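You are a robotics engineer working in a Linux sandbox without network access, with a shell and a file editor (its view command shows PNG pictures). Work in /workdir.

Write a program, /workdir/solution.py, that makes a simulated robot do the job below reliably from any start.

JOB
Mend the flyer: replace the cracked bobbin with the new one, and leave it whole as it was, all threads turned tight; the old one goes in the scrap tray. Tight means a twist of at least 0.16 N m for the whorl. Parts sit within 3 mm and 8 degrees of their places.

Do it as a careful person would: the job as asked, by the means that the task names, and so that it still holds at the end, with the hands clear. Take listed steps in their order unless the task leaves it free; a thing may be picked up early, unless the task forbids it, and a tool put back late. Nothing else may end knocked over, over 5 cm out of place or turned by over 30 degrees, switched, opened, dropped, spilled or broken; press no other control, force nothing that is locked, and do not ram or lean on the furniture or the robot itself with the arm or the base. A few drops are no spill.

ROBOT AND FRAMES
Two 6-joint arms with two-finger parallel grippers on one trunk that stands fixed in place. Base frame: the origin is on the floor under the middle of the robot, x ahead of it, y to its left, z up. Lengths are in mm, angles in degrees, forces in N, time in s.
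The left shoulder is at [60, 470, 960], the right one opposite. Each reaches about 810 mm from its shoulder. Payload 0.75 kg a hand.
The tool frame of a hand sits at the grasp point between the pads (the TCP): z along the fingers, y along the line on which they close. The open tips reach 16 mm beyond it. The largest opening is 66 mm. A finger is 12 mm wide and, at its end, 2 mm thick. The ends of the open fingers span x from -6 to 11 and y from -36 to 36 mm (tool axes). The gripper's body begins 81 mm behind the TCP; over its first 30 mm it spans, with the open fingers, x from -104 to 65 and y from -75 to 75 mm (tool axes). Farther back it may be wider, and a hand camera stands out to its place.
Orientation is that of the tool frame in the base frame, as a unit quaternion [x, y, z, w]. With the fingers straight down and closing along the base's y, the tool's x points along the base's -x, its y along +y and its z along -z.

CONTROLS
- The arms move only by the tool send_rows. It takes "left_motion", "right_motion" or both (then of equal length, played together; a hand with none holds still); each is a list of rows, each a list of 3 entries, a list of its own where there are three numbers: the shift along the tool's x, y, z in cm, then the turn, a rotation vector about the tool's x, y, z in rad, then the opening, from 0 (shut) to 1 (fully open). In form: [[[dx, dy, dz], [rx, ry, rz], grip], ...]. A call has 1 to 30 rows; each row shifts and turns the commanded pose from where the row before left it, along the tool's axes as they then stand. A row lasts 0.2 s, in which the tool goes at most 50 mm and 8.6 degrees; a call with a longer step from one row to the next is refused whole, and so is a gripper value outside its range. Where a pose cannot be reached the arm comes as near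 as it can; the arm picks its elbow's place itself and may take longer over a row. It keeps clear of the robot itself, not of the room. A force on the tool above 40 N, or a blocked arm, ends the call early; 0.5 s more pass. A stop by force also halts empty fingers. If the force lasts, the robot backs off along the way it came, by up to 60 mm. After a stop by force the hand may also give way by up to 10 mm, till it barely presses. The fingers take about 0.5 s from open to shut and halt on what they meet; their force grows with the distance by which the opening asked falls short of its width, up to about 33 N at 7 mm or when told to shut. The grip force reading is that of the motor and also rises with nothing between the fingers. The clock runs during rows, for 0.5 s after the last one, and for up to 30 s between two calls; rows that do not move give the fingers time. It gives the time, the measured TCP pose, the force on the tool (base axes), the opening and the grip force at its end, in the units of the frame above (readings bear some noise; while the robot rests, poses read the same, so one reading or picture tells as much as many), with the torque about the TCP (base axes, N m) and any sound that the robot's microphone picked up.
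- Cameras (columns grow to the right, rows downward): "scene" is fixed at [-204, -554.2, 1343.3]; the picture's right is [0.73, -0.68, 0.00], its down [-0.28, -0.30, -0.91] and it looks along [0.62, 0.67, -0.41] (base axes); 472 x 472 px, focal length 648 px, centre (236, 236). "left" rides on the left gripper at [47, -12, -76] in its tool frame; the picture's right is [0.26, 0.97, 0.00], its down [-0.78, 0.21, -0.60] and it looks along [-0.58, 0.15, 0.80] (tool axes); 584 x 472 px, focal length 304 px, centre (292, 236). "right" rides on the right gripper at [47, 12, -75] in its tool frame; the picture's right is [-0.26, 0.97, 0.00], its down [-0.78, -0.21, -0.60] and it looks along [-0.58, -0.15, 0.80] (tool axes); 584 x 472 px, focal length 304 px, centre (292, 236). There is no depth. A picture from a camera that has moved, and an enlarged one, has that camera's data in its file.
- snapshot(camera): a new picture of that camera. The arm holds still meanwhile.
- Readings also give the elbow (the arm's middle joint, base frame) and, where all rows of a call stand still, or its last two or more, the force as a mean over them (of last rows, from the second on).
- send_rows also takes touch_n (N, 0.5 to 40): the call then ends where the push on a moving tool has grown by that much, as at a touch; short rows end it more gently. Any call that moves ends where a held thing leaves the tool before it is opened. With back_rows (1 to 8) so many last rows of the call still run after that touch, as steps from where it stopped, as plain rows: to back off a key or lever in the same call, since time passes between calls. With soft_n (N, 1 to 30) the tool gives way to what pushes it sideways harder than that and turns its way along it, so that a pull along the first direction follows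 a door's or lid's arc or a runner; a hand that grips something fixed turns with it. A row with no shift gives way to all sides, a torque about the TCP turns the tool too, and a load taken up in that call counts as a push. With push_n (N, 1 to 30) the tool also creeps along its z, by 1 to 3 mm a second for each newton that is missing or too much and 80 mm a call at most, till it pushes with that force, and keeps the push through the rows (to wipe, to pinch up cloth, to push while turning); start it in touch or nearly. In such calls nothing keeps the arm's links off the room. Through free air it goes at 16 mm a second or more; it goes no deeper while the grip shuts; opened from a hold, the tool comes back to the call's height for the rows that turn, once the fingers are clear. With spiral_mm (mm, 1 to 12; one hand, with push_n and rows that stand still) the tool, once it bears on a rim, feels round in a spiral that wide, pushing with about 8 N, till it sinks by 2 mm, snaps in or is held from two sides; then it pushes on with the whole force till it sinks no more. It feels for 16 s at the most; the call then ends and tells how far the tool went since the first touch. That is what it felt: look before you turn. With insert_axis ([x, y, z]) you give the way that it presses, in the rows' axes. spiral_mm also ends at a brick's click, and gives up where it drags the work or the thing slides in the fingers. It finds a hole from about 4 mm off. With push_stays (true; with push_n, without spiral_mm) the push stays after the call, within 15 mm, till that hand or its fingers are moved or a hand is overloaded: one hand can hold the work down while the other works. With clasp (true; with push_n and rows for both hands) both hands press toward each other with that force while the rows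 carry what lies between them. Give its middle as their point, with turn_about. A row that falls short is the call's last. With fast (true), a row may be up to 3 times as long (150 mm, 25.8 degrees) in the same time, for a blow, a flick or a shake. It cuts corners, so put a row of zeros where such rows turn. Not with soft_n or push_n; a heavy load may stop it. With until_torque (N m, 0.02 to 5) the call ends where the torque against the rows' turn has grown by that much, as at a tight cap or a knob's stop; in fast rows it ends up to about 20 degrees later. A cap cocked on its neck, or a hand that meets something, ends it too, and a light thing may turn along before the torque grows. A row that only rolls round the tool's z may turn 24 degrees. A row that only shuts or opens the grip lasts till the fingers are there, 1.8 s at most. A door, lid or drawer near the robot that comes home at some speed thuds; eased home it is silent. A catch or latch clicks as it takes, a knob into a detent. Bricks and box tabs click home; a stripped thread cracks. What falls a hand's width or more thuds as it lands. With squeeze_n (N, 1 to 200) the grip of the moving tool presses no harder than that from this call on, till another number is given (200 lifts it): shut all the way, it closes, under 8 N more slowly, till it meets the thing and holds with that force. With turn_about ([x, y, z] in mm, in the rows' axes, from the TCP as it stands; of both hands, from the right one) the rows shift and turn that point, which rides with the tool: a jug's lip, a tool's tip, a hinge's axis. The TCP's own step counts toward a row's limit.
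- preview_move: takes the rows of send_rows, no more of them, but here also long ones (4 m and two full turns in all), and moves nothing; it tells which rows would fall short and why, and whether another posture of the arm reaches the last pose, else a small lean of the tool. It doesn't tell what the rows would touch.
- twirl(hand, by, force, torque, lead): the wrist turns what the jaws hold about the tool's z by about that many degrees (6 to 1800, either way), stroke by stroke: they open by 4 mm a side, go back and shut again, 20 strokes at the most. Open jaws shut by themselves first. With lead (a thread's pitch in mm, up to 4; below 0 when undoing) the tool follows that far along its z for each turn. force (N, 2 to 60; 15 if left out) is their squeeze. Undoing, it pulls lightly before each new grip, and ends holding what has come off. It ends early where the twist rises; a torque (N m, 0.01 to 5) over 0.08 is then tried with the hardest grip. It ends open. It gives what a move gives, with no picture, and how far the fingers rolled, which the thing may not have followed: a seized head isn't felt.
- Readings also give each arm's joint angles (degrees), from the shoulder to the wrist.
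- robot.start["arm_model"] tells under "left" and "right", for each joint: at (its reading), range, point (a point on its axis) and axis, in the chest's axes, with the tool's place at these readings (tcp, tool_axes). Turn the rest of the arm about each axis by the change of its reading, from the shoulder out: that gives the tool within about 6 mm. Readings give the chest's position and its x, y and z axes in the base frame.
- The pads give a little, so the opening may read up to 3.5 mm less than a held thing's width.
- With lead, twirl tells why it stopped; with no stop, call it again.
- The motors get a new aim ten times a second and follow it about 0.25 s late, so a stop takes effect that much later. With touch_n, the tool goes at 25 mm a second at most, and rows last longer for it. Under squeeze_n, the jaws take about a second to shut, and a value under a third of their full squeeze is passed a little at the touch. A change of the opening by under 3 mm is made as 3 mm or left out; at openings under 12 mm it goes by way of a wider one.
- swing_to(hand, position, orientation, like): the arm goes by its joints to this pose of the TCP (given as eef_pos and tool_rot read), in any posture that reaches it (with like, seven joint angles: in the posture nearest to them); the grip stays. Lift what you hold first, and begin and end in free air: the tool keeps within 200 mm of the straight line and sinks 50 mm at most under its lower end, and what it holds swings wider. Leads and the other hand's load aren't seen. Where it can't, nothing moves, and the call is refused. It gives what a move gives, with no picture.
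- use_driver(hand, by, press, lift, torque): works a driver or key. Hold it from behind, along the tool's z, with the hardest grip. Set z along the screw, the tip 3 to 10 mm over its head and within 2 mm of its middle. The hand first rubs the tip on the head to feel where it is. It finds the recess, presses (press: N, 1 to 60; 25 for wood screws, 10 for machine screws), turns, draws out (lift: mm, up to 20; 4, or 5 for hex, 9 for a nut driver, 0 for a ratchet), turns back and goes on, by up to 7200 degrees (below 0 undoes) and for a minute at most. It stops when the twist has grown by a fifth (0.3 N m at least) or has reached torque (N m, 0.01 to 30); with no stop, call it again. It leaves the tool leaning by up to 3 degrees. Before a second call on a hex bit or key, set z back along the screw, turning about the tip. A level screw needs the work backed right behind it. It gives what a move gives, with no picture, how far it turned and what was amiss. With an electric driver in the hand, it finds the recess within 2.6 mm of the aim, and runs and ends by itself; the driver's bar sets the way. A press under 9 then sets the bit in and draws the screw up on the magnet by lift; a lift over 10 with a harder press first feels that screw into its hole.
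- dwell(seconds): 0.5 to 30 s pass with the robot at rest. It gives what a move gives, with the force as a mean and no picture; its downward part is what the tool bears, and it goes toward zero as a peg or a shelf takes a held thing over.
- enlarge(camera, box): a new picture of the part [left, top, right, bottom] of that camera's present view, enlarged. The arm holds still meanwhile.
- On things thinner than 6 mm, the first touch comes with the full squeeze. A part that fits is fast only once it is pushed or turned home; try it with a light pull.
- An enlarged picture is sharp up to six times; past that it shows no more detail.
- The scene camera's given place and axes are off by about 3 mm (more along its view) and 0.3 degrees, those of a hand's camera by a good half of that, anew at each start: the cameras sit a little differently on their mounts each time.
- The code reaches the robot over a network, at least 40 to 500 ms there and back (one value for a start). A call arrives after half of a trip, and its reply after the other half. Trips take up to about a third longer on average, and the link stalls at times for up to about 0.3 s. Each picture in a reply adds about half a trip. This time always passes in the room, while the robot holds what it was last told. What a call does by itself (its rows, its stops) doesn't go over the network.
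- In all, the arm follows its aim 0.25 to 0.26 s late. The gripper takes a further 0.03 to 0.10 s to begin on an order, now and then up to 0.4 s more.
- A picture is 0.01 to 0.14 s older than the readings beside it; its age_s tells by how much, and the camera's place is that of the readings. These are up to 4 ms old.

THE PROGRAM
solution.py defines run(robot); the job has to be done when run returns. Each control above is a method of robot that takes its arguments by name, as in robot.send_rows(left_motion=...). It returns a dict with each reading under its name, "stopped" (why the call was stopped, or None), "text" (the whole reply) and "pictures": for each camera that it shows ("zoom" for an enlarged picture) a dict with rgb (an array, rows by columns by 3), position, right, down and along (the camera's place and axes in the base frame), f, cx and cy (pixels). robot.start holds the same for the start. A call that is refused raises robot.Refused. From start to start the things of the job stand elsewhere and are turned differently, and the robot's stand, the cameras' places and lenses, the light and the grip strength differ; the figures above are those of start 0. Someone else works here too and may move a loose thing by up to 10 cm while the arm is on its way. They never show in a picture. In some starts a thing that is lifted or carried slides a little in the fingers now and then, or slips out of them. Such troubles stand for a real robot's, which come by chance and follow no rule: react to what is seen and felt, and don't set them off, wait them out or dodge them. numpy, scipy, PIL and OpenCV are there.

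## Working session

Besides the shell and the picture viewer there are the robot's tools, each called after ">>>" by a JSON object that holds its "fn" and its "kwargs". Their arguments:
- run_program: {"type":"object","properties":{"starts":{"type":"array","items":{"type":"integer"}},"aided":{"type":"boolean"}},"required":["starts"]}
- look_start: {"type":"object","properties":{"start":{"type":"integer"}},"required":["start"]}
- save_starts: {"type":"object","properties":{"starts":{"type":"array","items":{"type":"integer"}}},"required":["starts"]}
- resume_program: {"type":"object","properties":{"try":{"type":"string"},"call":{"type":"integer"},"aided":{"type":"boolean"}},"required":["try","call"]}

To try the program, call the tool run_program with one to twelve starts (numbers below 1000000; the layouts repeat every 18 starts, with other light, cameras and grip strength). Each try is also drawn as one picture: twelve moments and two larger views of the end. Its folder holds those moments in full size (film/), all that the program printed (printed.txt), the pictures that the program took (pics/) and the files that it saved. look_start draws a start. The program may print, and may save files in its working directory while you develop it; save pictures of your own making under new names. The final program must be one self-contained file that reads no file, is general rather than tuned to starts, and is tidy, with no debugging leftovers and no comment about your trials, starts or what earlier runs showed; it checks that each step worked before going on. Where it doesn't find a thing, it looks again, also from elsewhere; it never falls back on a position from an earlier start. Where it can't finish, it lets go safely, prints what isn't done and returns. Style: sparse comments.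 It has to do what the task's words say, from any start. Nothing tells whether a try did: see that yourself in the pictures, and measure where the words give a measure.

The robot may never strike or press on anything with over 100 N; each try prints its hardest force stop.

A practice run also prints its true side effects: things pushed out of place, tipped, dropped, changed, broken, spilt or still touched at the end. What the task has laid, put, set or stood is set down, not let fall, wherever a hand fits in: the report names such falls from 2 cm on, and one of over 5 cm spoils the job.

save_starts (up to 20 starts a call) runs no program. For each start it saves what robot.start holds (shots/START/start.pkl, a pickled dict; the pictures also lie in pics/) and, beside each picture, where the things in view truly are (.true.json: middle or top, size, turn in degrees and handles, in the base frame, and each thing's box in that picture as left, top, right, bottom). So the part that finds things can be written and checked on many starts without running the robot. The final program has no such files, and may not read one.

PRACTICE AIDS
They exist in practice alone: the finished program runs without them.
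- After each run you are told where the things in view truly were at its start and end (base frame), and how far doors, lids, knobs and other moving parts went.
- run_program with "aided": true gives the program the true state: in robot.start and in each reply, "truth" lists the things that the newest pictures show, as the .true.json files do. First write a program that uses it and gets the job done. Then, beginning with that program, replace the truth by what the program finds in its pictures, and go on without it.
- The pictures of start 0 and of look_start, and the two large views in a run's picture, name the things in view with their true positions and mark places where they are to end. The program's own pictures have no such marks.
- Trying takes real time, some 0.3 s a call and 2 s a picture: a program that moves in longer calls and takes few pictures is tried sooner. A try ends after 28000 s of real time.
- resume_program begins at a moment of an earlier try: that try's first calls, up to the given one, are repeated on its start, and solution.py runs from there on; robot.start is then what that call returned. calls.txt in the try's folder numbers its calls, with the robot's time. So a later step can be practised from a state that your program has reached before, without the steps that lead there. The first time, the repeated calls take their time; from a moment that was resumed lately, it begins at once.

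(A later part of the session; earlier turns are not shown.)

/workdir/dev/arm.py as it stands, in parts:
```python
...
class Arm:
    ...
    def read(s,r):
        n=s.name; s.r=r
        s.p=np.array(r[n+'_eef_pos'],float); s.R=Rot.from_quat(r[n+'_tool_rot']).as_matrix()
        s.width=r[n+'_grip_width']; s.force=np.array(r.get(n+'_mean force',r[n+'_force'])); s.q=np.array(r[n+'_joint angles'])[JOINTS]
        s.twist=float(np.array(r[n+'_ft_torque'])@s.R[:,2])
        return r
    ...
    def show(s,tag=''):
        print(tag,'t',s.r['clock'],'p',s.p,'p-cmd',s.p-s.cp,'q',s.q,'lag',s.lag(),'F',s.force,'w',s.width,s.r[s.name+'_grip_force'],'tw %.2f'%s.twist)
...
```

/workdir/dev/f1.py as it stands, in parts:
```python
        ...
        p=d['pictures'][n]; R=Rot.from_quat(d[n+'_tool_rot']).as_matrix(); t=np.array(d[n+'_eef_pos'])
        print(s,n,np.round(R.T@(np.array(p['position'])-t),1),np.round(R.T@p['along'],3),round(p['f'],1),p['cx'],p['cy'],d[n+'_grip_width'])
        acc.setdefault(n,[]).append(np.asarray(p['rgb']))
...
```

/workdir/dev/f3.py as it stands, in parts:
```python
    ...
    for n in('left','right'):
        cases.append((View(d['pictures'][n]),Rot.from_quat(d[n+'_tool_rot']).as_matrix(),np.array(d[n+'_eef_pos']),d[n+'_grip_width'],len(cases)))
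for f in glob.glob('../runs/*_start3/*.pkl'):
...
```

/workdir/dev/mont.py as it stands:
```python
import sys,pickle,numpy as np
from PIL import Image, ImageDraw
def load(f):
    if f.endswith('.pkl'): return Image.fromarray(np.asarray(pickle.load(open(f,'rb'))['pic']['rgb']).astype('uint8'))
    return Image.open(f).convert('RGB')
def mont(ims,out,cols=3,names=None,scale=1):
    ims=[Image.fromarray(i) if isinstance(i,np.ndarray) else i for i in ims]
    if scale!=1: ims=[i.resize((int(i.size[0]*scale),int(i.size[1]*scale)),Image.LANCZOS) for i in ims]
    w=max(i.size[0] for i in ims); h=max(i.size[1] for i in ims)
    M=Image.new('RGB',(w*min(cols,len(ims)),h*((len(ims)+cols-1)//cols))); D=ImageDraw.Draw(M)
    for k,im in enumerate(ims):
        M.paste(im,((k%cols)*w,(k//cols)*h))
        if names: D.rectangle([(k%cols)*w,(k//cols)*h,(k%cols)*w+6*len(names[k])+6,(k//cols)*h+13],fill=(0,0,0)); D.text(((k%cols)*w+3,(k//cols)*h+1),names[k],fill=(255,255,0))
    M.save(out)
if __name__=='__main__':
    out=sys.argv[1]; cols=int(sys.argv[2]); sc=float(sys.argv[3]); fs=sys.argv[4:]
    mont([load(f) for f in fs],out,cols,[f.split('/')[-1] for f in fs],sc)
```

View /workdir/pics/m.png

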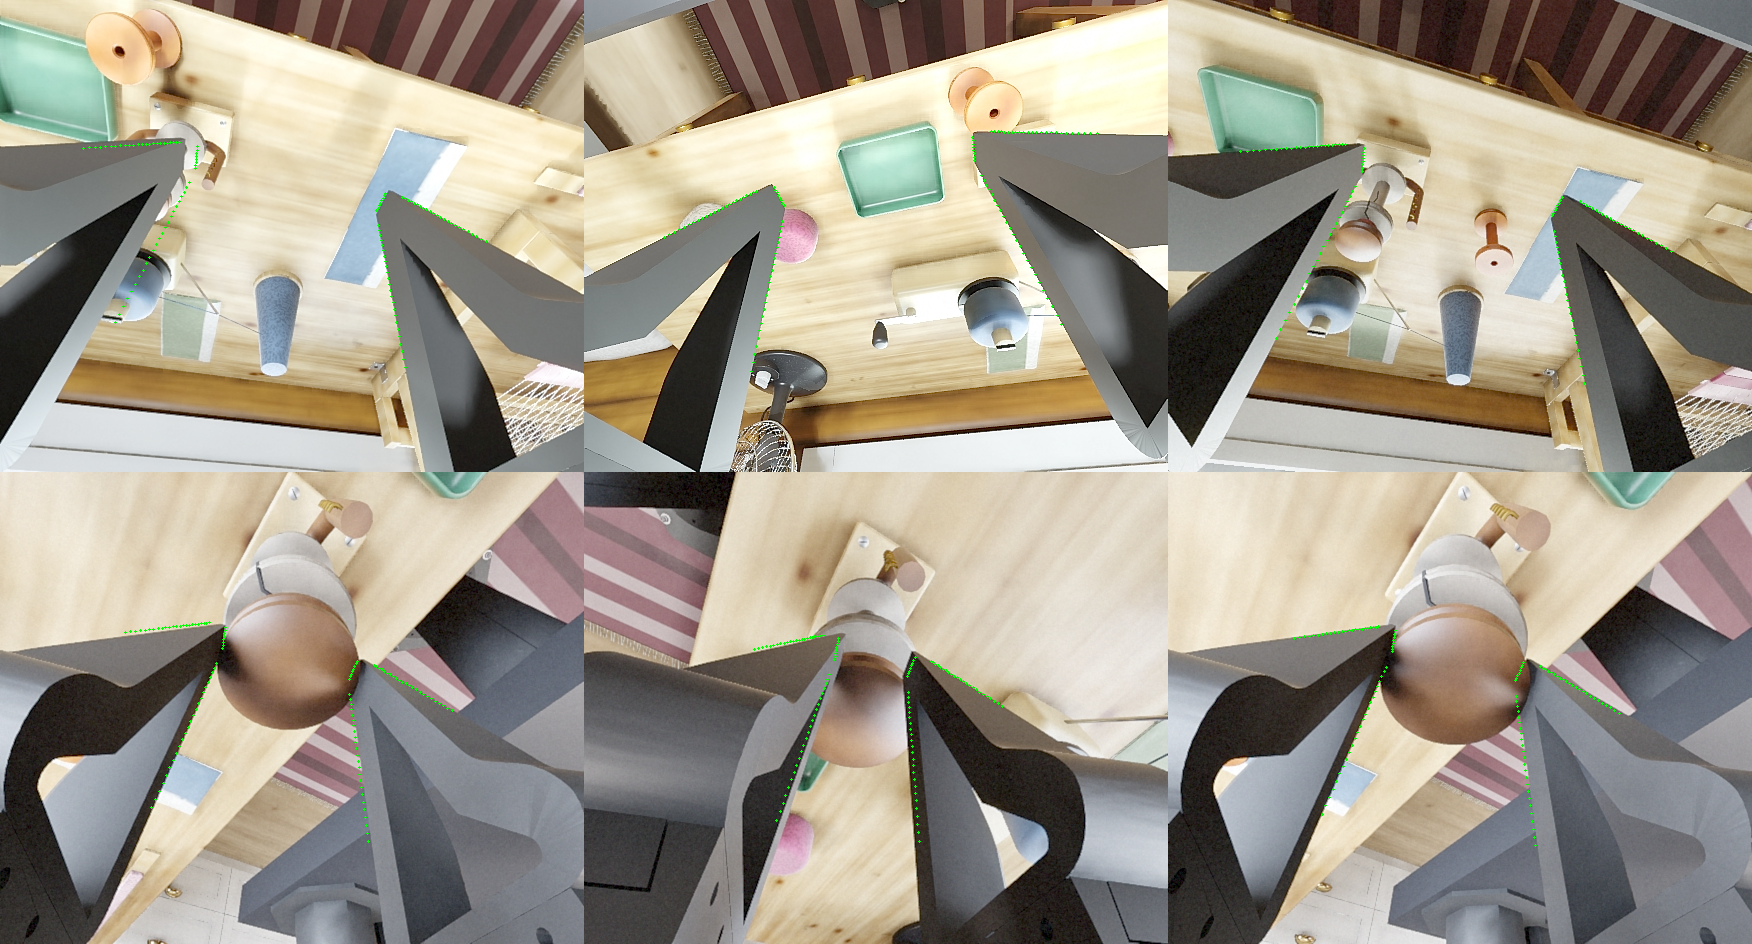

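```bash
mkdir -p /workdir/src; cd /workdir/src; cat > a_geometry.py <<'E'
"""Mend the flyer: swap the cracked bobbin for the new one and screw the whorl back on."""
from collections import namedtuple

import cv2
import numpy as np
from scipy.spatial.transform import Rotation

UP = np.array([0., 0., 1.])


class Trouble(Exception):
    """The job cannot go on."""


# ---------------------------------------------------------------- geometry

def unit(v):
    v = np.asarray(v, float)
    return v / np.linalg.norm(v, axis=-1, keepdims=True)


def turn(vector):
    return Rotation.from_rotvec(vector).as_matrix()


def rotvec(R):
    return Rotation.from_matrix(R).as_rotvec()


def spin(degrees):
    return turn(np.radians(degrees) * UP)


def between(a, b):
    """The least rotation that takes direction a to direction b."""
    axis = np.cross(a, b)
    return turn(unit(axis + 1e-12) * np.arctan2(np.linalg.norm(axis), np.dot(a, b)))


def angle(a, b):
    return np.degrees(np.arccos(np.clip(np.dot(a, b), -1, 1)))


def flat(v):
    return np.linalg.norm(np.asarray(v)[..., :2], axis=-1)


class Pose:
    def __init__(self, p=(0, 0, 0), R=np.eye(3)):
        self.p, self.R = np.array(p, float), np.array(R, float)

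    def __call__(self, points):
        return np.asarray(points, float) @ self.R.T + self.p

    def __matmul__(self, other):
        return Pose(self(other.p), self.R @ other.R)

    @property
    def axis(self):
        return self.R[:, 2]

    def inverse(self):
        return Pose(-self.p @ self.R, self.R.T)

    def moved(self, by):
        return Pose(self.p + by, self.R)

    def raised(self, by):
        return self.moved(by * self.axis)

    def towards(self, other, share):
        return Pose(self.p + share * (other.p - self.p), turn(share * rotvec(other.R @ self.R.T)) @ self.R)


class Lathe:
    """A turned solid, given by (radius, height, whether that corner shows as an edge)."""

    def __init__(self, profile, at=(0, 0, 0)):
        self.profile, self.at = np.array(profile, float), np.array(at, float)

    def moved(self, by):
        return Lathe(self.profile, self.at + by)

    def corners(self):
        a = np.linspace(0, 2 * np.pi, 16, endpoint=False)
        return np.vstack([np.c_[r * np.cos(a), r * np.sin(a), z + 0 * a] for r, z, _ in self.profile]) + self.at

    def outline(self, eye, gap):
        eye = eye - self.at
        points, tangents = [], []
        for k, (r, z, edge) in enumerate(self.profile):
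            if edge and r > 0:
                a = np.linspace(0, 2 * np.pi, max(10, int(2 * np.pi * r / gap)), endpoint=False) + k
                points.append(np.c_[r * np.cos(a), r * np.sin(a), z + 0 * a])
                tangents.append(np.c_[-np.sin(a), np.cos(a), 0 * a])
        for (r0, z0, _), (r1, z1, _) in zip(self.profile, self.profile[1:]):
            if z1 - z0 < 1:
                continue
            cosine = (r0 + (r1 - r0) / (z1 - z0) * (eye[2] - z0)) / max(flat(eye), 1e-6)
            if abs(cosine) < .95:
                for a in np.arctan2(eye[1], eye[0]) + np.array([1, -1]) * np.arccos(cosine):
                    out = np.array([np.cos(a), np.sin(a), 0])
                    line = Wire([(r0 * out + z0 * UP, r1 * out + z1 * UP)]).outline(eye, gap)
                    points.append(line[0])
                    tangents.append(line[1])
        return np.vstack(points) + self.at, np.vstack(tangents)

    def hides(self, eye, points):
        o, d = eye - self.at, points - eye
        end = 1 - .8 / np.linalg.norm(d, axis=1)
        hit = np.zeros(len(d), bool)
        with np.errstate(all='ignore'):
            for (r0, z0, _), (r1, z1, _) in zip(self.profile, self.profile[1:]):
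                if abs(z1 - z0) < 1e-3:
                    t = (z0 - o[2]) / d[:, 2]
                    r = flat(o + t[:, None] * d)
                    hit |= (t > 0) & (t < end) & (r > min(r0, r1)) & (r < max(r0, r1) - .05)
                    continue
                slope = (r1 - r0) / (z1 - z0)
                g = r0 - .05 + slope * (o[2] - z0)
                a = flat(d) ** 2 - (slope * d[:, 2]) ** 2
                b = d[:, :2] @ o[:2] - g * slope * d[:, 2]
                root = np.sqrt(b * b - a * (o[:2] @ o[:2] - g * g))
                for t in ((-b - root) / a, (-b + root) / a):
                    z = o[2] + t * d[:, 2]
                    hit |= (t > 0) & (t < end) & (z >= min(z0, z1)) & (z <= max(z0, z1))
        return hit


class Wire:
    """Straight edges, given by their ends."""

    def __init__(self, edges):
        self.edges = np.array(edges, float)

    def corners(self):
        return self.edges.reshape(-1, 3)

    def outline(self, eye, gap):
        points, tangents = [], []
        for a, b in self.edges:
            n = max(1, int(np.linalg.norm(b - a) / gap))
            points.append(a + (np.arange(n)[:, None] + .5) / n * (b - a))
            tangents.append(np.tile(unit(b - a), (n, 1)))
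        return np.vstack(points), np.vstack(tangents)

    def hides(self, eye, points):
        return np.zeros(len(points), bool)


def corners(shape):
    return np.vstack([solid.corners() for solid in shape])


E
cat > b_shapes.py <<'E'
# ---------------------------------------------------------------- shapes (mm)

HALF_BOBBIN = [(4.2, 1.5, 1), (5.7, 0, 1), (27, 0, 1), (28, 1, 1), (28, 4, 1), (26, 6, 1), (28, 8, 1), (28, 11, 1),
               (9.5, 14, 1)]
BOBBIN = Lathe(HALF_BOBBIN + [(r, 100 - z, edge) for r, z, edge in HALF_BOBBIN[::-1]] + [(4.2, 1.5, 0)])
COLLAR = Lathe([(4.3, 0, 1), (12.5, 0, 0), (13, .3, 1), (13, 13.7, 1), (12.5, 14, 0), (4.3, 14, 1), (4.3, 0, 0)])
WHORL = Lathe([(0, 0, 0), (19, 0, 1), (23, 2.4, 1), (23, 5.4, 1), (20.3, 7.9, 1), (23, 10.4, 1), (23, 14.4, 1),
               (18.4, 18, 0), (0, 20, 0)])

# The flyer's frame has its origin where the bobbin sits and its arms along y.
FLYER = [Lathe([(0, 0, 0), (6.5, 0, 0), (6.5, 66, 1), (0, 66, 0)], (0, side * 47, 16)) for side in (-1, 1)]
TIP = 16.


def finger_edges(width):
    edges = []
    for side in (-1, 1):
        inner, outer = (-1.1, side * width / 2, 15.4), (8.4, side * width / 2, 15.4)
        edges += [(inner, outer), (inner, (-21.2, side * (width / 2 + 5.5), -40)),
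                  ((8.4, side * (width / 2 + 3), 15.4), (15.6, side * (width / 2 + 18.3), -20))]
    return Wire(edges)


def finger_hull(width, side):
    return np.array([(x, side * (width / 2 + y), z) for z, xs, thick in ((16.5, (-2, 9), 3), (-60, (-26, 23), 40))
                     for x in xs for y in (0, thick)])


E
cat > c_vision.py <<'E'
# ---------------------------------------------------------------- vision

Fit = namedtuple('Fit', 'pose score')


class View:
    """A picture with its camera."""

    def __init__(self, picture, shift=0.):
        self.rgb = np.asarray(picture['rgb'])
        self.eye = np.array(picture['position'], float) + shift
        self.axes = Rotation.from_matrix([picture['right'], picture['down'], picture['along']]).as_matrix()
        self.f, self.centre = picture['f'], np.array([picture['cx'], picture['cy']]) - .5
        self.size = np.array(self.rgb.shape[1::-1])
        self.image = cv2.GaussianBlur(16 * np.sqrt(self.rgb.astype(np.float32) + 6), (0, 0), .8)
        self.free = np.ones(self.rgb.shape[:2], np.uint8)
        self.maps = {}

    def depth(self, points):
        return (points - self.eye) @ self.axes[2]

    def project(self, points):
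        d = (points - self.eye) @ self.axes.T
        return self.centre + self.f * d[..., :2] / np.maximum(d[..., 2:], 1)

    def pixel(self, point):
        """The size of a pixel there, in mm."""
        return max(self.depth(point), 20.) / self.f

    def cover(self, points):
        """Marks what lies behind these points' hull as unseen."""
        hull = cv2.convexHull(np.clip(self.project(points), -2e4, 2e4).astype(np.int32))
        cv2.fillConvexPoly(self.free, hull, 0)
        cv2.polylines(self.free, [hull], True, 0, int(np.clip(self.f / 50, 3, 30)))

    def sample(self, image, points):
        at = np.clip(np.rint(self.project(points)), 0, self.size - 1).astype(int)
        return image[at[..., 1], at[..., 0]]

    def sees(self, points):
        uv = self.project(points)
        inside = ((uv > 3) & (uv < self.size - 4)).all(-1) & (self.depth(points) > 5)
        return inside & (self.sample(self.free, points) > 0)

    def contour(self, shape, pose, gap):
        """Points and tangents of the shape's visible edges, in its own frame."""
        eye = pose.inverse()(self.eye)
        points, tangents = (np.vstack(c) for c in zip(*(solid.outline(eye, gap) for solid in shape)))
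        seen = self.sees(pose(points))
        for solid in shape:
            seen[seen] = ~solid.hides(eye, points[seen])
        return points[seen], tangents[seen]

    def nearness(self, blur):
        """For each of 12 directions, how near each pixel is to an edge that faces that way."""
        shrink = max(1, int(blur / 1.5))
        if shrink not in self.maps:
            image = cv2.GaussianBlur(self.image, (0, 0), .45 * shrink)[::shrink, ::shrink] if shrink > 1 else self.image
            gx, gy = (cv2.Sobel(image, cv2.CV_32F, *order, scale=1 / 8) for order in ((1, 0), (0, 1)))
            c, s = (gx * gx - gy * gy).sum(2), 2 * (gx * gy).sum(2)
            size, way = np.sqrt(np.hypot(c, s)), np.arctan2(s, c) / 2
            low = max(3., 2 * np.median(size))
            edge = cv2.Canny(*((20 * size * f(way)).astype(np.int16) for f in (np.cos, np.sin)), 20 * low, 35 * low,
                             L2gradient=True) > 0
            facing = [edge & (np.cos(2 * way - k * np.pi / 6) > .8) for k in range(12)]
            self.maps[shrink] = shrink * np.array([cv2.distanceTransform(np.uint8(~e), cv2.DIST_L2, 3) for e in facing])
        near = np.exp(-.5 * (self.maps[shrink] / blur) ** 2)
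        near -= .7 * np.array([cv2.blur(m, (int(12 * blur / shrink),) * 2) for m in near])
        return np.pad(near * self.free[::shrink, ::shrink], ((0, 0), (1, 1), (1, 1))), shrink

    def rate(self, points, tangents, Rs, ps, blur):
        """How well a contour lies on the picture's edges, for many poses at once."""
        near, shrink = self.nearness(blur)
        rates = []
        for i in range(0, len(ps), 2000):
            A = np.float32(self.axes @ Rs[i:i + 2000])
            X = A @ np.float32(points.T) + np.float32((ps[i:i + 2000] - self.eye) @ self.axes.T)[:, :, None]
            T = A @ np.float32(tangents.T)
            u, v = X[:, 0] / X[:, 2], X[:, 1] / X[:, 2]
            way = np.rint(np.arctan2(u * T[:, 2] - T[:, 0], T[:, 1] - v * T[:, 2]) * (12 / np.pi)).astype(int) % 12
            col = np.clip((u * self.f + self.centre[0]) / shrink + 1.5, 0, near.shape[2] - 1).astype(int)
            row = np.clip((v * self.f + self.centre[1]) / shrink + 1.5, 0, near.shape[1] - 1).astype(int)
            rates.append(near[way, row, col].mean(1))
        return np.concatenate(rates)

    def edges(self, uv, normals, reach):
        """Distance along each normal to the best edge within reach, and that edge's weight."""
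        steps = np.arange(-reach - 1.5, reach + 1.6, .5)
        line = 0
        for side in (-1.5, 0, 1.5):
            at = np.float32((uv + side * normals[:, ::-1] * [1, -1])[:, None] + steps[:, None] * normals[:, None])
            line += cv2.remap(self.image, at[..., 0], at[..., 1], cv2.INTER_CUBIC, borderMode=cv2.BORDER_REPLICATE) / 3
        slope = np.linalg.norm(line[:, 2:] - line[:, :-2], axis=2)
        before, peak, after = slope[:, :-2], slope[:, 1:-1], slope[:, 2:]
        at = steps[2:-2] + .25 * (before - after) / np.minimum(before - 2 * peak + after, -1e-6)
        weight = np.where((peak > before) & (peak >= after) & (peak > 2.5), peak ** 2 / (peak ** 2 + 36), 0)
        best = np.arange(len(uv)), np.argmax(weight * np.exp(-2 * (at / reach) ** 2), 1)
        return np.where(weight[best] > 0, at[best], 0), weight[best]

    def refine(self, shape, pose, prior, slack, reach):
        stiffness = np.diag(1 / slack ** 2)
        for reach in (reach, reach, reach / 2 + 1, 2, 2, 1.5):
            points, tangents = self.contour(shape, pose, 4 * self.pixel(pose.p))
            if len(points) < 15:
                return Fit(pose, 0.)
            X = pose(points)
            uv = self.project(X)
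            normals = unit((self.project(pose(points + .05 * tangents)) - uv)[:, ::-1] * [1, -1] + 1e-12)
            off, weight = self.edges(uv, normals, reach)
            G = np.stack([((self.project(X + .1 * a) - uv) * normals).sum(1) / .1 for a in np.eye(3)], 1)
            J = np.c_[G, np.cross(X - pose.p, G)]
            x, back = np.zeros(6), np.r_[prior.p - pose.p, rotvec(prior.R @ pose.R.T)]
            for _ in range(5):
                k = weight / (1 + ((off - J @ x) / (.3 * reach)) ** 2) ** 2
                x = np.linalg.solve((J.T * k) @ J + stiffness, (J.T * k) @ off + stiffness @ back)
            pose = Pose(pose.p + x[:3], turn(x[3:]) @ pose.R)
        return Fit(pose, float(np.mean(weight * np.exp(-.5 * ((off - J @ x) / .7) ** 2))))

    def fit(self, shape, guess, shift, tilt, yaw=0., pivot=None):
        """Finds a shape near a guess that is good to about shift (mm), tilt and yaw (degrees)."""
        rng = np.random.default_rng(0)
        pixel = self.pixel(guess(corners(shape).mean(0)))
        pivot = guess.p if pivot is None else pivot
        points, tangents = self.contour(shape, guess, 2 * pixel)
        if len(points) < 15:
            return Fit(guess, 0.)
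        some = rng.permutation(len(points))[:200]
        slack = np.r_[np.ones(3) * shift, np.radians([tilt, tilt, yaw]) + 1e-5]

        def poses(x):
            Q = turn(x[:, 3:])
            return Q @ guess.R, pivot + Q @ (guess.p - pivot) + x[:, :3]

        x = rng.normal(size=(12000, 6)) * slack
        for blur in (2., 1.4, 1., .7, .5):
            rates = self.rate(points[some], tangents[some], *poses(x), max(1., blur / pixel))
            best = x[np.argsort(.004 * ((x / slack) ** 2).sum(1) - rates)[:100]]
            x = np.repeat(best, 20, 0)
            x += rng.normal(size=x.shape) * np.minimum(slack / 2, blur * np.array([.7, .7, .7, .015, .015, .015]))
            x[:, :3] += rng.normal(size=(len(x), 1)) * min(blur, slack[:3].min() / 3) * unit(guess.p - self.eye)
            x = np.vstack([best, x])
        tried, fits = [], []
        for x, R, p in zip(best, *poses(best)):
            if len(tried) < 4 and all(np.linalg.norm((x - other) * [1, 1, 1, 60, 60, 40]) > 2.5 for other in tried):
                tried.append(x)
                fits.append(self.refine(shape, Pose(p, R), guess, slack, max(2., 1 / pixel)))
        return max(fits, key=lambda fit: fit.score)


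class Camera:
    def __init__(self, robot, name, arm=None):
        self.robot, self.name, self.arm = robot, name, arm
        self.mount = np.zeros(3)
        self.first = View(robot.start['pictures'][name])
        self.rest = arm and arm.pose

    def calibrate(self):
        """Finds how the camera sits on the hand from where the open fingers show."""
        picture = self.robot.snapshot(camera=self.name)['pictures'][self.name]
        fit = View(picture).fit([finger_edges(self.arm.width)], self.arm.pose, 1.8, 0)
        if fit.score > .6:
            self.mount = -self.arm.pose.inverse()(fit.pose.p)
        return fit.score > .6

    def project(self, points):
        if self.arm:
            points = self.rest(self.arm.pose.inverse()(points) - self.mount)
        return self.first.project(points)

    def look(self, points=None, margin=0.):
        """A new picture, enlarged about the points if there are any."""
        size = self.first.size
        if points is None:
            reply = self.robot.snapshot(camera=self.name)
        else:
            uv = np.vstack([self.project(points + margin * way) for way in np.vstack([np.eye(3), -np.eye(3)])])
            low, high = np.clip(uv.min(0), 0, size), np.clip(uv.max(0), 0, size)
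            half = size / 2 * np.clip(((high - low) / size).max(), 1 / 6, 1)
            middle = np.clip((low + high) / 2, half, size - half)
            reply = self.robot.enlarge(camera=self.name, box=[int(v) for v in (*(middle - half), *(middle + half))])
        picture, = reply['pictures'].values()
        if not self.arm:
            return View(picture)
        view = View(picture, self.arm.pose.R @ self.mount)
        for side in (-1, 1):
            view.cover(self.arm.pose(finger_hull(self.arm.width, side)))
        return view


E
cat > d_arm.py <<'E'
# ---------------------------------------------------------------- arms

class Arm:
    """One arm. Poses are in the frame of its readings, which its camera shares."""
    JOINTS = [0, 1, 3, 4, 5, 6]
    FRICTION = np.array([.15, .95, .42, .25, .3, .25])  # degrees by which a moving joint trails
    OPEN = 66.

    def __init__(self, robot, name):
        self.robot, self.name = robot, name
        model, chest = robot.start['arm_model'][name], np.array(robot.start['chest position'])
        self.zero = np.array(model['at'])[self.JOINTS]
        self.points = np.array(model['point'])[self.JOINTS] + chest
        self.axes = unit(np.array(model['axis'])[self.JOINTS])
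        self.tool = Pose(model['tcp'] + chest, Rotation.from_matrix(np.array(model['tool_axes']).T).as_matrix())
        self.shoulder = self.points[1]
        self.note(robot.start)
        self.command, self.opening = self.forward(self.q + self.sag(self.q))[0], 1.
        self.camera = Camera(robot, name, self)

    def note(self, reply):
        self.reply = reply
        self.pose = Pose(reply[self.name + '_eef_pos'], Rotation.from_quat(reply[self.name + '_tool_rot']).as_matrix())
        self.q = self.inverse(self.pose, np.array(reply[self.name + '_joint angles'])[self.JOINTS])
        self.width = reply[self.name + '_grip_width']
        self.twist = float(np.array(reply[self.name + '_ft_torque']) @ self.pose.axis)

    def forward(self, q):
        """The tool's pose and Jacobian (per degree)."""
        link, axes, points = Pose(), [], []
        for axis, point, change in zip(self.axes, self.points, np.radians(q - self.zero)):
            axes.append(link.R @ axis)
            points.append(link(point))
            Q = turn(axis * change)
            link = link @ Pose(point - Q @ point, Q)
        pose = link @ self.tool
        return pose, np.radians(np.vstack([np.cross(axes, pose.p - points).T, np.transpose(axes)]))

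    def inverse(self, goal, q):
        q, scale = np.array(q, float), np.array([1, 1, 1, 200, 200, 200])
        for _ in range(60):
            pose, J = self.forward(q)
            error, J = np.r_[goal.p - pose.p, rotvec(goal.R @ pose.R.T)] * scale, J * scale[:, None]
            if np.abs(error).max() < .005:
                break
            step = np.linalg.solve(J.T @ J + .003 * np.eye(6), J.T @ error)
            q += step * min(1, 10 / np.abs(step).max())
            q[2] = max(q[2], 11.6)
        return q

    def sag(self, q):
        wrist = self.forward(q)[0].raised(-200).p
        return np.array([0, -.0026 * flat(wrist - self.shoulder), -.45, 0, 0, 0])

    def outward(self, point):
        return unit((point - self.shoulder) * [1, 1, 0])

    def frame(self, point, tilt=0., roll=0., up=UP):
        """The pose at a point with the fingers down, tilted away from the shoulder."""
        out, c, s = self.outward(point), np.cos(np.radians(tilt)), np.sin(np.radians(tilt))
        x, z = -c * out - s * UP, s * out - c * UP
        return Pose(point, between(UP, up) @ np.c_[x, np.cross(z, x), z] @ spin(roll))

    def spare(self, pose):
        """How much reach the arm has left at that pose."""
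        return 602 - np.linalg.norm(pose.raised(-200).p - self.shoulder)

    def rows(self, goal, step=45.):
        twist = rotvec(self.command.R.T @ goal.R)
        shift = goal.p - self.command.p
        n = int(max(1, np.ceil(np.linalg.norm(shift) / step), np.ceil(np.degrees(np.linalg.norm(twist)) / 8)))
        rows = [[list(shift @ self.command.R @ turn(twist * i / n) / n / 10), list(twist / n), self.opening]
                for i in range(n)]
        self.command = goal
        return rows

    def still(self, n=1):
        return [[[0, 0, 0], [0, 0, 0], self.opening]] * n

    def play(self, rows, **options):
        """Plays rows; tells whether they all ran."""
        for i in range(0, len(rows), 30):
            self.note(self.robot.send_rows(**{self.name + '_motion': rows[i:i + 30]}, **options))
            if self.reply['stopped']:
                self.command = self.pose
                self.relax()
                return False
        return True

    def aim(self, q, lead=0.):
        """Rows that make the joints come to rest at q."""
        return self.rows(self.forward(q + self.sag(q) + lead)[0])

    def relax(self):
        self.note(self.robot.send_rows(**{self.name + '_motion': self.aim(self.q)[:30]}))

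    def follow(self, path, extra=0., hold=False, **options):
        """Goes through joint positions, leading each joint by its friction."""
        rows, last = [], self.q
        for q in path:
            rows += self.aim(q, np.sign(q - last) * (np.abs(q - last) > .04) * (self.FRICTION + extra))
            last = q
        return self.play(rows + self.still(2) + ([] if hold else self.aim(last)), **options)

    def line(self, *goals, step=25., **options):
        path, pose, q = [], self.pose, self.q
        for goal in goals:
            turned = np.degrees(np.linalg.norm(rotvec(goal.R @ pose.R.T)))
            n = int(max(1, np.ceil(np.linalg.norm(goal.p - pose.p) / step), np.ceil(turned / 6)))
            for i in range(n):
                q = self.inverse(pose.towards(goal, (i + 1) / n), q)
                path.append(q)
            pose = goal
        return self.follow(path, **options)

    def settle(self, goal, across=.6, along=2.5, point=np.zeros(3), tries=6):
        """Brings a point of the tool to where the goal pose has it."""
        extra = np.zeros((2, 6))
        for attempt in range(tries + 1):
            error = goal(point) - self.pose(point)
            turned = np.degrees(np.linalg.norm(rotvec(goal.R @ self.pose.R.T)))
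            if flat(error) < across and abs(error[2]) < along and turned < 1.2:
                return True
            if attempt == tries:
                return False
            if flat(error) > 4 or abs(error[2]) > 8 or turned > 1:
                self.line(goal)
                continue
            J = self.forward(self.q)[1]
            J = J[:3] + np.cross(J[3:].T, self.pose.R @ point).T
            error[2] *= abs(error[2]) > along / 2
            q, start = self.q.copy(), self.q
            q[[0, 1, 4]] += np.linalg.solve(J[:, [0, 1, 4]], error)
            side = (q > start).astype(int), np.arange(6)
            self.follow([q], extra[side])
            extra[side] += np.clip((q - self.q) * np.sign(q - start), -.3, .4)

    def roll(self, to, step=22., **options):
        """Turns the last joint to an angle."""
        by = to - self.inverse(self.command, self.q)[5]
        n = int(max(1, np.ceil(abs(by) / step)))
        self.command = self.command @ Pose(R=spin(by))
        return self.play([[[0, 0, 0], [0, 0, np.radians(by) / n], self.opening]] * n, **options)

    def open(self, width=OPEN):
        self.opening = min(1., width / self.OPEN)
        self.play(self.still())

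    def shut(self, force):
        self.opening = 0.
        self.play(self.still(), squeeze_n=force)


E
cat > /workdir/dev/build.py <<'E'
import glob
open('/workdir/dev/job.py','w').write(''.join(open(f).read() for f in sorted(glob.glob('/workdir/src/*.py'))).rstrip()+'\n')
E
cd /workdir; python3 dev/build.py; cat > dev/f4.py <<'E'
import pickle,glob,time
from job import *
from mont import mont
np.set_printoptions(precision=2,suppress=True,linewidth=200)
offs=[];ims=[]
for s in range(18):
    d=pickle.load(open(f'../shots/{s}/start.pkl','rb'))
    for n in('left','right'):
        v=View(d['pictures'][n]); P=Pose(d[n+'_eef_pos'],Rotation.from_quat(d[n+'_tool_rot']).as_matrix()); w=d[n+'_grip_width']
        t=time.time(); f=v.fit([finger_edges(w)],P,1.8,0); o=P.inverse()(f.pose.p); print(s,n,'%.2f'%f.score,o,'%.2f'%(time.time()-t)); offs.append(o)
        if f.score<.75:
            im=np.uint8(255*(v.rgb/255)**.6)
            for u in v.project(f.pose(v.contour([finger_edges(w)],f.pose,2)[0])): cv2.circle(im,(int(round(u[0])),int(round(u[1]))),1,(0,255,0),-1)
            ims.append(im)
print(np.mean(offs,0),np.std(offs,0))
if ims: mont(ims[:6],'../pics/m.png',3)
E
cd dev; python3 f4.py
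```

```text
0 left 0.85 [ 0.73 -2.83 -1.96] 0.25
0 right 0.93 [ 2.95 -0.96  0.11] 0.17
1 left 0.87 [-0.34  0.84 -1.32] 0.17
1 right 0.84 [ 1.05 -1.84 -1.07] 0.17
2 left 0.87 [-1.07  0.82 -1.92] 0.17
2 right 0.93 [-1.94  1.6  -0.88] 0.17
3 left 0.89 [-1.67 -1.22 -0.71] 0.19
3 right 0.94 [-0.44 -1.6  -2.53] 0.16
4 left 0.87 [-1.38  0.28 -0.97] 0.18
4 right 0.87 [ 0.06 -1.42  0.78] 0.17
5 left 0.87 [-0.87 -0.33  1.41] 0.17
5 right 0.86 [ 2.36 -0.47 -0.87] 0.18
6 left 0.90 [ 1.89 -0.31  0.83] 0.20
6 right 0.93 [ 2.34 -0.2  -1.57] 0.17
7 left 0.80 [-1.88  0.94 -0.98] 0.17
7 right 0.92 [-0.3   1.38 -0.7 ] 0.18
8 left 0.87 [-1.27 -0.67  2.58] 0.18
8 right 0.79 [ 2.14  2.   -1.87] 0.18
9 left 0.90 [ 1.7  -0.62 -2.08] 0.18
9 right 0.87 [-0.85  2.83 -0.81] 0.17
10 left 0.84 [0.01 0.44 2.37] 0.17
10 right 0.87 [-1.85 -1.67  4.17] 0.16
11 left 0.92 [-0.35 -0.3   0.75] 0.18
11 right 0.87 [-1.71 -2.99  2.12] 0.17
12 left 0.95 [ 0.28 -0.58  1.92] 0.20
12 right 0.89 [-0.5  -1.04  1.61] 0.19
13 left 0.88 [ 0.69 -0.7  -0.63] 0.18
13 right 0.89 [ 1.68 -0.04  0.98] 0.17
14 left 0.95 [-1.87  1.78  0.15] 0.17
14 right 0.91 [-1.25  2.21 -0.28] 0.17
15 left 0.93 [-0.9   1.22  1.14] 0.17
15 right 0.93 [-1.1   1.02 -0.37] 0.17
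16 left 0.88 [-1.7  -0.57  2.12] 0.18
16 right 0.86 [-2.71 -2.04 -1.16] 0.17
17 left 0.90 [ 2.15 -0.49 -1.74] 0.17
17 right 0.81 [0.59 1.04 1.45] 0.18
[-0.15 -0.12  0.  ] [1.5  1.38 1.58]
```

```bash
cd /workdir; cat > dev/dbg.py <<'E'
"""Development harness: logs calls, draws fits, keeps checkpoints for resuming."""
import sys,pickle,os,time,numpy as np,cv2
import job
from job import *
np.set_printoptions(precision=2,suppress=True,linewidth=220)
G={'robot':None,'n':0,'truth':{},'fit':0,'clock':0,'quiet':False}
class Spy:
    def __getattr__(s,k):
        if k.startswith('__'): raise AttributeError(k)
        a=getattr(G['robot'],k)
        if k in('start','Refused'): return a
        def call(*x,**kw):
            r=a(*x,**kw); G['n']+=1; G['clock']=r.get('clock',G['clock'])
            for t in r.get('truth') or []: G['truth'][t['name']]=t
            if r.get('stopped'): log('STOP',r['stopped'])
            if k in('send_rows','swing_to','dwell'):
                for line in r['text'].split('\n'):
                    if 'sound' in line or 'heard' in line or 'slip' in line or 'short' in line: log('TEXT',line[:300])
            return r
        return call
def log(*a): print('[%d %.0fs]'%(G['n'],G['clock']),*a)
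def attach(robot):
    G['robot']=robot
    for t in robot.start.get('truth') or []: G['truth'][t['name']]=t
    return Spy()
def truth(name):
    t=G['truth'].get(name); return t and (t.get('centre'),t.get('yaw'),t.get('tilt'))
def checkpoint(tag,state):
    pickle.dump((state,G['n'],G['truth']),open(f'ck_{tag}.pkl','wb')); log('CHECKPOINT',tag)
def restore(path):
    state,G['n'],G['truth']=pickle.load(open(path,'rb')); return state
def overlay(v,shape,pose,im=None,col=(0,255,0)):
    if im is None: im=np.ascontiguousarray(v.rgb.copy()); im[v.free==0]//=2
    X=v.contour(shape,pose,6*v.pixel(pose.p))[0]
    for u in v.project(pose(X)): cv2.circle(im,(int(round(u[0])),int(round(u[1]))),1,col,-1)
    return im
_fit=View.fit
def fit(s,shape,guess,shift,tilt,yaw=0.,pivot=None):
    f=_fit(s,shape,guess,shift,tilt,yaw,pivot)
    if G['quiet']: return f
    G['fit']+=1; name='f%03d_%d'%(G['n'],G['fit'])
    log(name,'solids',len(shape),'score %.2f'%f.score,'p',f.pose.p,'d',f.pose.p-guess.p,'rot',np.degrees(rotvec(f.pose.R)))
    cv2.imwrite(name+'.jpg',overlay(s,shape,f.pose)[...,::-1],[1,92])
    pickle.dump(dict(view=slim(s),shape=shape,guess=guess,args=(shift,tilt,yaw,pivot),fit=f),open(name+'.fit','wb'))
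    return f
def slim(v): return dict(rgb=v.rgb,position=v.eye,right=v.axes[0],down=v.axes[1],along=v.axes[2],f=v.f,cx=v.centre[0]+.5,cy=v.centre[1]+.5,free=np.packbits(v.free))
def fat(d):
    v=View(d); v.free=np.unpackbits(d['free'])[:v.free.size].reshape(v.free.shape); return v
def keep(tag,v):
    pickle.dump(dict(view=slim(v)),open(tag+'.fit','wb')); cv2.imwrite(tag+'.jpg',v.rgb[...,::-1],[1,92]); return v
View.fit=fit
def show(a,tag=''):
    log(tag,a.name,'p',a.pose.p,'q',a.q,'lag',a.inverse(a.command,a.q)-a.q-a.sag(a.q),'F',np.array(a.reply[a.name+'_force']),'w',a.width,'tw %.2f'%a.twist)
E
cat > solution.py <<'E'
import sys; sys.path.insert(0,'/workdir/dev')
from dbg import *
STACK=[BOBBIN,COLLAR.moved([0,0,100]),WHORL.moved([0,0,114.5])]
def see(arm,shape,guess,shift,tilt,yaw=0.):
    v=arm.camera.look(guess(corners(shape)),2*shift+3)
    return v.fit(shape,guess,shift,tilt,yaw,arm.pose.p).pose
def run(robot):
    robot=attach(robot)
    F=Pose(np.array(truth('cracked bobbin')[0])-[0,0,50])
    A,B=Arm(robot,'left'),Arm(robot,'right'); scene=Camera(robot,'scene')
    if F.p[1]<0: A,B=B,A
    for a in(A,B): a.camera.calibrate()
    B.line(B.frame(np.array([300,400*np.sign(B.shoulder[1]),1150.])),step=45); show(B,'parked')
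    A.line(A.frame(F.p-50*A.outward(F.p)+[0,0,200]),step=45); show(A,'hover')
    F=see(A,STACK+FLYER,F,7,3,3)
    A.line(A.frame(F([0,0,155]),up=F.axis)); A.roll(160); show(A,'above')
    F=see(A,STACK+FLYER,F,2,.7,1)
    def spot(z):
        g=A.frame(F([0,0,z]),roll=160,up=F.axis); return g
    A.settle(spot(127),1.5,4); show(A,'down')
    F=see(A,STACK+FLYER,F,1.5,.5,.5)
    for k in range(8):
        ok=A.settle(spot(127+1.1*k),.8,3); show(A,'settled %s'%ok); log(F.inverse()(A.pose.p))
        A.shut(22); show(A,'shut')
        A.roll(-160); show(A,'turned'); 
        keep('z%d'%k,scene.look(F([[0,0,130]]),30)); log(truth('whorl'))
        if k>=3:
            z=A.pose.p[2]; back=A.pose
            A.line(A.pose.moved(14*F.axis)); show(A,'pull')
            if A.pose.p[2]-z>7: break
            A.relax(); show(A,'relaxed')
        A.open(60); A.roll(160); show(A,'back')
    checkpoint('free',(A,B,scene,F))
    A.line(A.frame(F([0,0,160]),roll=-160,up=F.axis)); show(A,'up')
    keep('zup',scene.look(F([[0,0,130]]),30)); log(truth('whorl'))
    see(A,[WHORL],A.pose@Pose([0,0,13],np.diag([1,-1,-1])),2.5,3)
    see(A,STACK[:2]+FLYER,F,1.5,.5,.5)
    checkpoint('up',(A,B,scene,F))
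E
python3 - <<'E'
import json,glob
for s in range(18):
    T={t['name']:t for t in json.load(open(glob.glob(f'/workdir/shots/{s}/pics/*scene*.true.json')[0]))['things']}
    print(s,[(n[:7],T[n]['centre'][:2]) for n in('cracked bobbin','new bobbin','scrap tray') if n in T])
E
```

```text
0 [('cracked', [430.0, 60.0]), ('new bob', [338.0, 13.0]), ('scrap t', [415.0, -105.0])]
1 [('cracked', [430.0, 60.0]), ('new bob', [494.0, 233.0]), ('scrap t', [415.0, -105.0])]
2 [('cracked', [430.0, 160.0]), ('new bob', [560.0, 189.0])]
3 [('cracked', [430.0, 60.0]), ('new bob', [514.0, 253.0]), ('scrap t', [415.0, -105.0])]
4 [('cracked', [430.0, 160.0]), ('new bob', [558.0, 207.0]), ('scrap t', [415.0, -5.0])]
5 [('cracked', [430.0, 110.0]), ('new bob', [471.0, 244.0])]
6 [('cracked', [430.0, 60.0]), ('new bob', [578.0, 196.0]), ('scrap t', [415.0, -105.0])]
7 [('cracked', [430.0, 60.0]), ('new bob', [398.0, 182.0]), ('scrap t', [415.0, -105.0])]
8 [('cracked', [430.0, 160.0]), ('new bob', [509.0, 249.0])]
9 [('cracked', [430.0, 60.0]), ('new bob', [406.0, 194.0]), ('scrap t', [415.0, -105.0])]
10 [('cracked', [430.0, 160.0]), ('new bob', [539.0, 173.0]), ('scrap t', [415.0, -5.0])]
11 [('cracked', [430.0, -90.0]), ('new bob', [554.0, -11.0]), ('scrap t', [415.0, -255.0])]
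12 [('cracked', [430.0, 60.0]), ('new bob', [489.0, 151.0]), ('scrap t', [415.0, -105.0])]
13 [('cracked', [430.0, -90.0]), ('new bob', [395.0, -6.0]), ('scrap t', [415.0, -255.0])]
14 [('cracked', [430.0, 160.0]), ('new bob', [534.0, 238.0]), ('scrap t', [415.0, -5.0])]
15 [('cracked', [430.0, 60.0]), ('new bob', [523.0, 186.0]), ('scrap t', [415.0, -105.0])]
16 [('cracked', [430.0, 60.0]), ('new bob', [521.0, 171.0]), ('scrap t', [415.0, -105.0])]
17 [('cracked', [430.0, 160.0]), ('new bob', [543.0, 204.0]), ('scrap t', [415.0, -5.0])]
```

>>> {"fn": "run_program", "kwargs": {"starts": [3], "aided": true}}

```text
start 3: the program ran to its end; ended at 153 s after 112 calls; force stops 2, the hardest at 47 N; side effects: flyer whorl is still touched; picture: runs/011_start3/film.png
truly, at the start (base frame, mm): new bobbin middle [514.0, 253.0, 830.0], turned 18.0 degrees; leather collar middle [430.0, 60.0, 945.0], turned -90.0 degrees; whorl middle [430.0, 60.0, 963.0], turned -90.0 degrees; cracked bobbin middle [430.0, 60.0, 888.0], turned -90.0 degrees; scrap tray inside top [415.0, -105.0, 784.0], turned -90.0 degrees; scrap tray middle [415.0, -105.0, 795.0], turned -90.0 degrees; cake of yarn middle [480.0, -285.0, 807.0], turned -90.0 degrees; woven place mat middle [510.0, 374.0, 781.0], its own corners [[661.0, 318.0, 781.0], [660.0, 320.0, 783.0], [362.0, 322.0, 783.0], [361.0, 321.0, 781.0]], 52% lying open
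truly, at the end (base frame, mm): new bobbin middle [514.0, 253.0, 830.0], turned 18.0 degrees; leather collar middle [430.0, 60.0, 945.0], turned 2.0 degrees; whorl middle [430.0, 60.0, 963.0], turned -90.0 degrees; cracked bobbin middle [430.0, 60.0, 888.0], turned 20.0 degrees; scrap tray inside top [415.0, -105.0, 784.0], turned -90.0 degrees; scrap tray middle [415.0, -105.0, 795.0], turned -90.0 degrees; yarn winder crank middle [650.0, -165.0, 882.0], turned to 0.0 degrees (shut 0.0, open 360.0); fourth handwork table drawer middle [500.0, 171.0, 655.0], slid to 0.0 (shut 0.0, open 340.0); cone of yarn middle [710.0, 240.0, 871.0], turned -90.0 degrees; cake of yarn middle [440.0, -405.0, 807.0], turned -90.0 degrees; woven place mat middle [510.0, 374.0, 781.0], its own corners [[661.0, 318.0, 781.0], [660.0, 320.0, 783.0], [362.0, 322.0, 783.0], [361.0, 321.0, 781.0]], 52% lying open; fifth handwork table drawer middle [501.0, -135.0, 655.0], slid to 0.0 (shut 0.0, open 340.0); cake of yarn middle [480.0, -285.0, 807.0], turned -90.0 degrees
truly, parts that move: yarn winder crank turns from 0 (shut) to 360 (open) degrees: 0 at the start, 0 to 0 on the way, 0 at the end; fourth handwork table drawer slides from 0 (shut) to 340 (open) mm: 0 at the start, 0 to 0 on the way, 0 at the end; fifth handwork table drawer slides from 0 (shut) to 340 (open) mm: 0 at the start, 0 to 0 on the way, 0 at the end
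pped in row 4 (left hand): the arm was blocked (hand on something outside); the commanded pose is now the measured one
[95 128s] TEXT left hand out of reach, approached as far as the arm can: row 3 (row 3: joint 6 at its end (1 is at the shoulder); short by 2.0 mm and 21.0 degrees)
[96 129s] back left p [455.1  54.1 928.4] q [  53.49   23.4   100.6   -78.82   20.93 -157.77] lag [-0.01  0.01  0.1  -0.36 -0.04 -0.45] F [ 2.1 -2.3 -0.2] w 61.6 tw -0.01
[97 131s] TEXT left hand out of reach, approached as far as the arm can: row 4 (row 4: joint 6 at its end (1 is at the shoulder); short by 3.0 mm and 3.0 degrees)
[98 133s] STOP stopped in row 8 (left hand): the force on the tool passed its limit at 47 N (the readings are from after the stop); the commanded pose is now the measured one
[98 133s] TEXT left hand out of reach, approached as far as the arm can: row 8 (row 8: joint 4 at its end (1 is at the shoulder); short by 5.0 mm and 7.0 degrees)
[103 144s] settled False left p [435.2  62.  981.5] q [  48.39   50.46   24.94   -2.82  106.11 -160.64] lag [-0.6  -0.39  2.71  1.57 -1.03  0.74] F [ 6.8 -7.   3.1] w 60.1 tw -0.05
[103 144s] [  1.23  -1.85 144.86]
[104 146s] STOP stopped in row 1 (left hand): the held thing left the tool; the commanded pose is now the measured one
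[105 147s] shut left p [436.6  62.1 988.8] q [  48.27   50.46   23.48   -2.84  106.73 -160.84] lag [ 0.01 -0.74  1.75  0.18 -0.97  0.11] F [-1.7  1.4 -3.5] w 0.0 tw 0.02
[106 148s] turned left p [436.6  62.2 989.4] q [  48.29   50.23   23.8    -2.91  106.53 -161.27] lag [-0.   -0.51  1.42  0.24 -0.77 -0.18] F [ 1.2 -1.7 -0.7] w 0.0 tw -0.01
[107 148s] ([430.0, 60.0, 963.0], -90.0, 0)
[108 150s] pull left p [429.7  71.  997. ] q [  48.31   55.72   11.6    -3.42  116.79 -161.79] lag [ 0.01  1.98  0.66  0.3  -0.2  -0.04] F [-1.7  2.6  0.6] w 0.0 tw -0.07
[108 150s] CHECKPOINT free
[109 152s] TEXT left hand out of reach, approached as far as the arm can: row 3 (row 3: joint 6 at its end (1 is at the shoulder); short by 3.0 mm and 3.0 degrees)
[109 152s] up left p [427.3  73.7 978.6] q [  48.12   55.28   16.38   -2.78  115.5  -175.03] lag [ -0.28   5.09  -3.99   1.41   4.81 -25.25] F [ 2.7 -4.   2.3] w 0.0 tw -0.02
[110 152s] ([430.0, 60.0, 963.0], -90.0, 0)
[111 152s] f111_6 solids 1 score 0.30 p [432.1   71.4  961.12] d [ 5.47 -3.9  -4.59] rot [ 12.66  15.1  -41.8 ]
[112 152s] f112_7 solids 4 score 0.38 p [431.54  71.24 837.2 ] d [0.15 0.06 0.24] rot [ 2.86  1.07 -0.64]
[112 152s] CHECKPOINT up
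```

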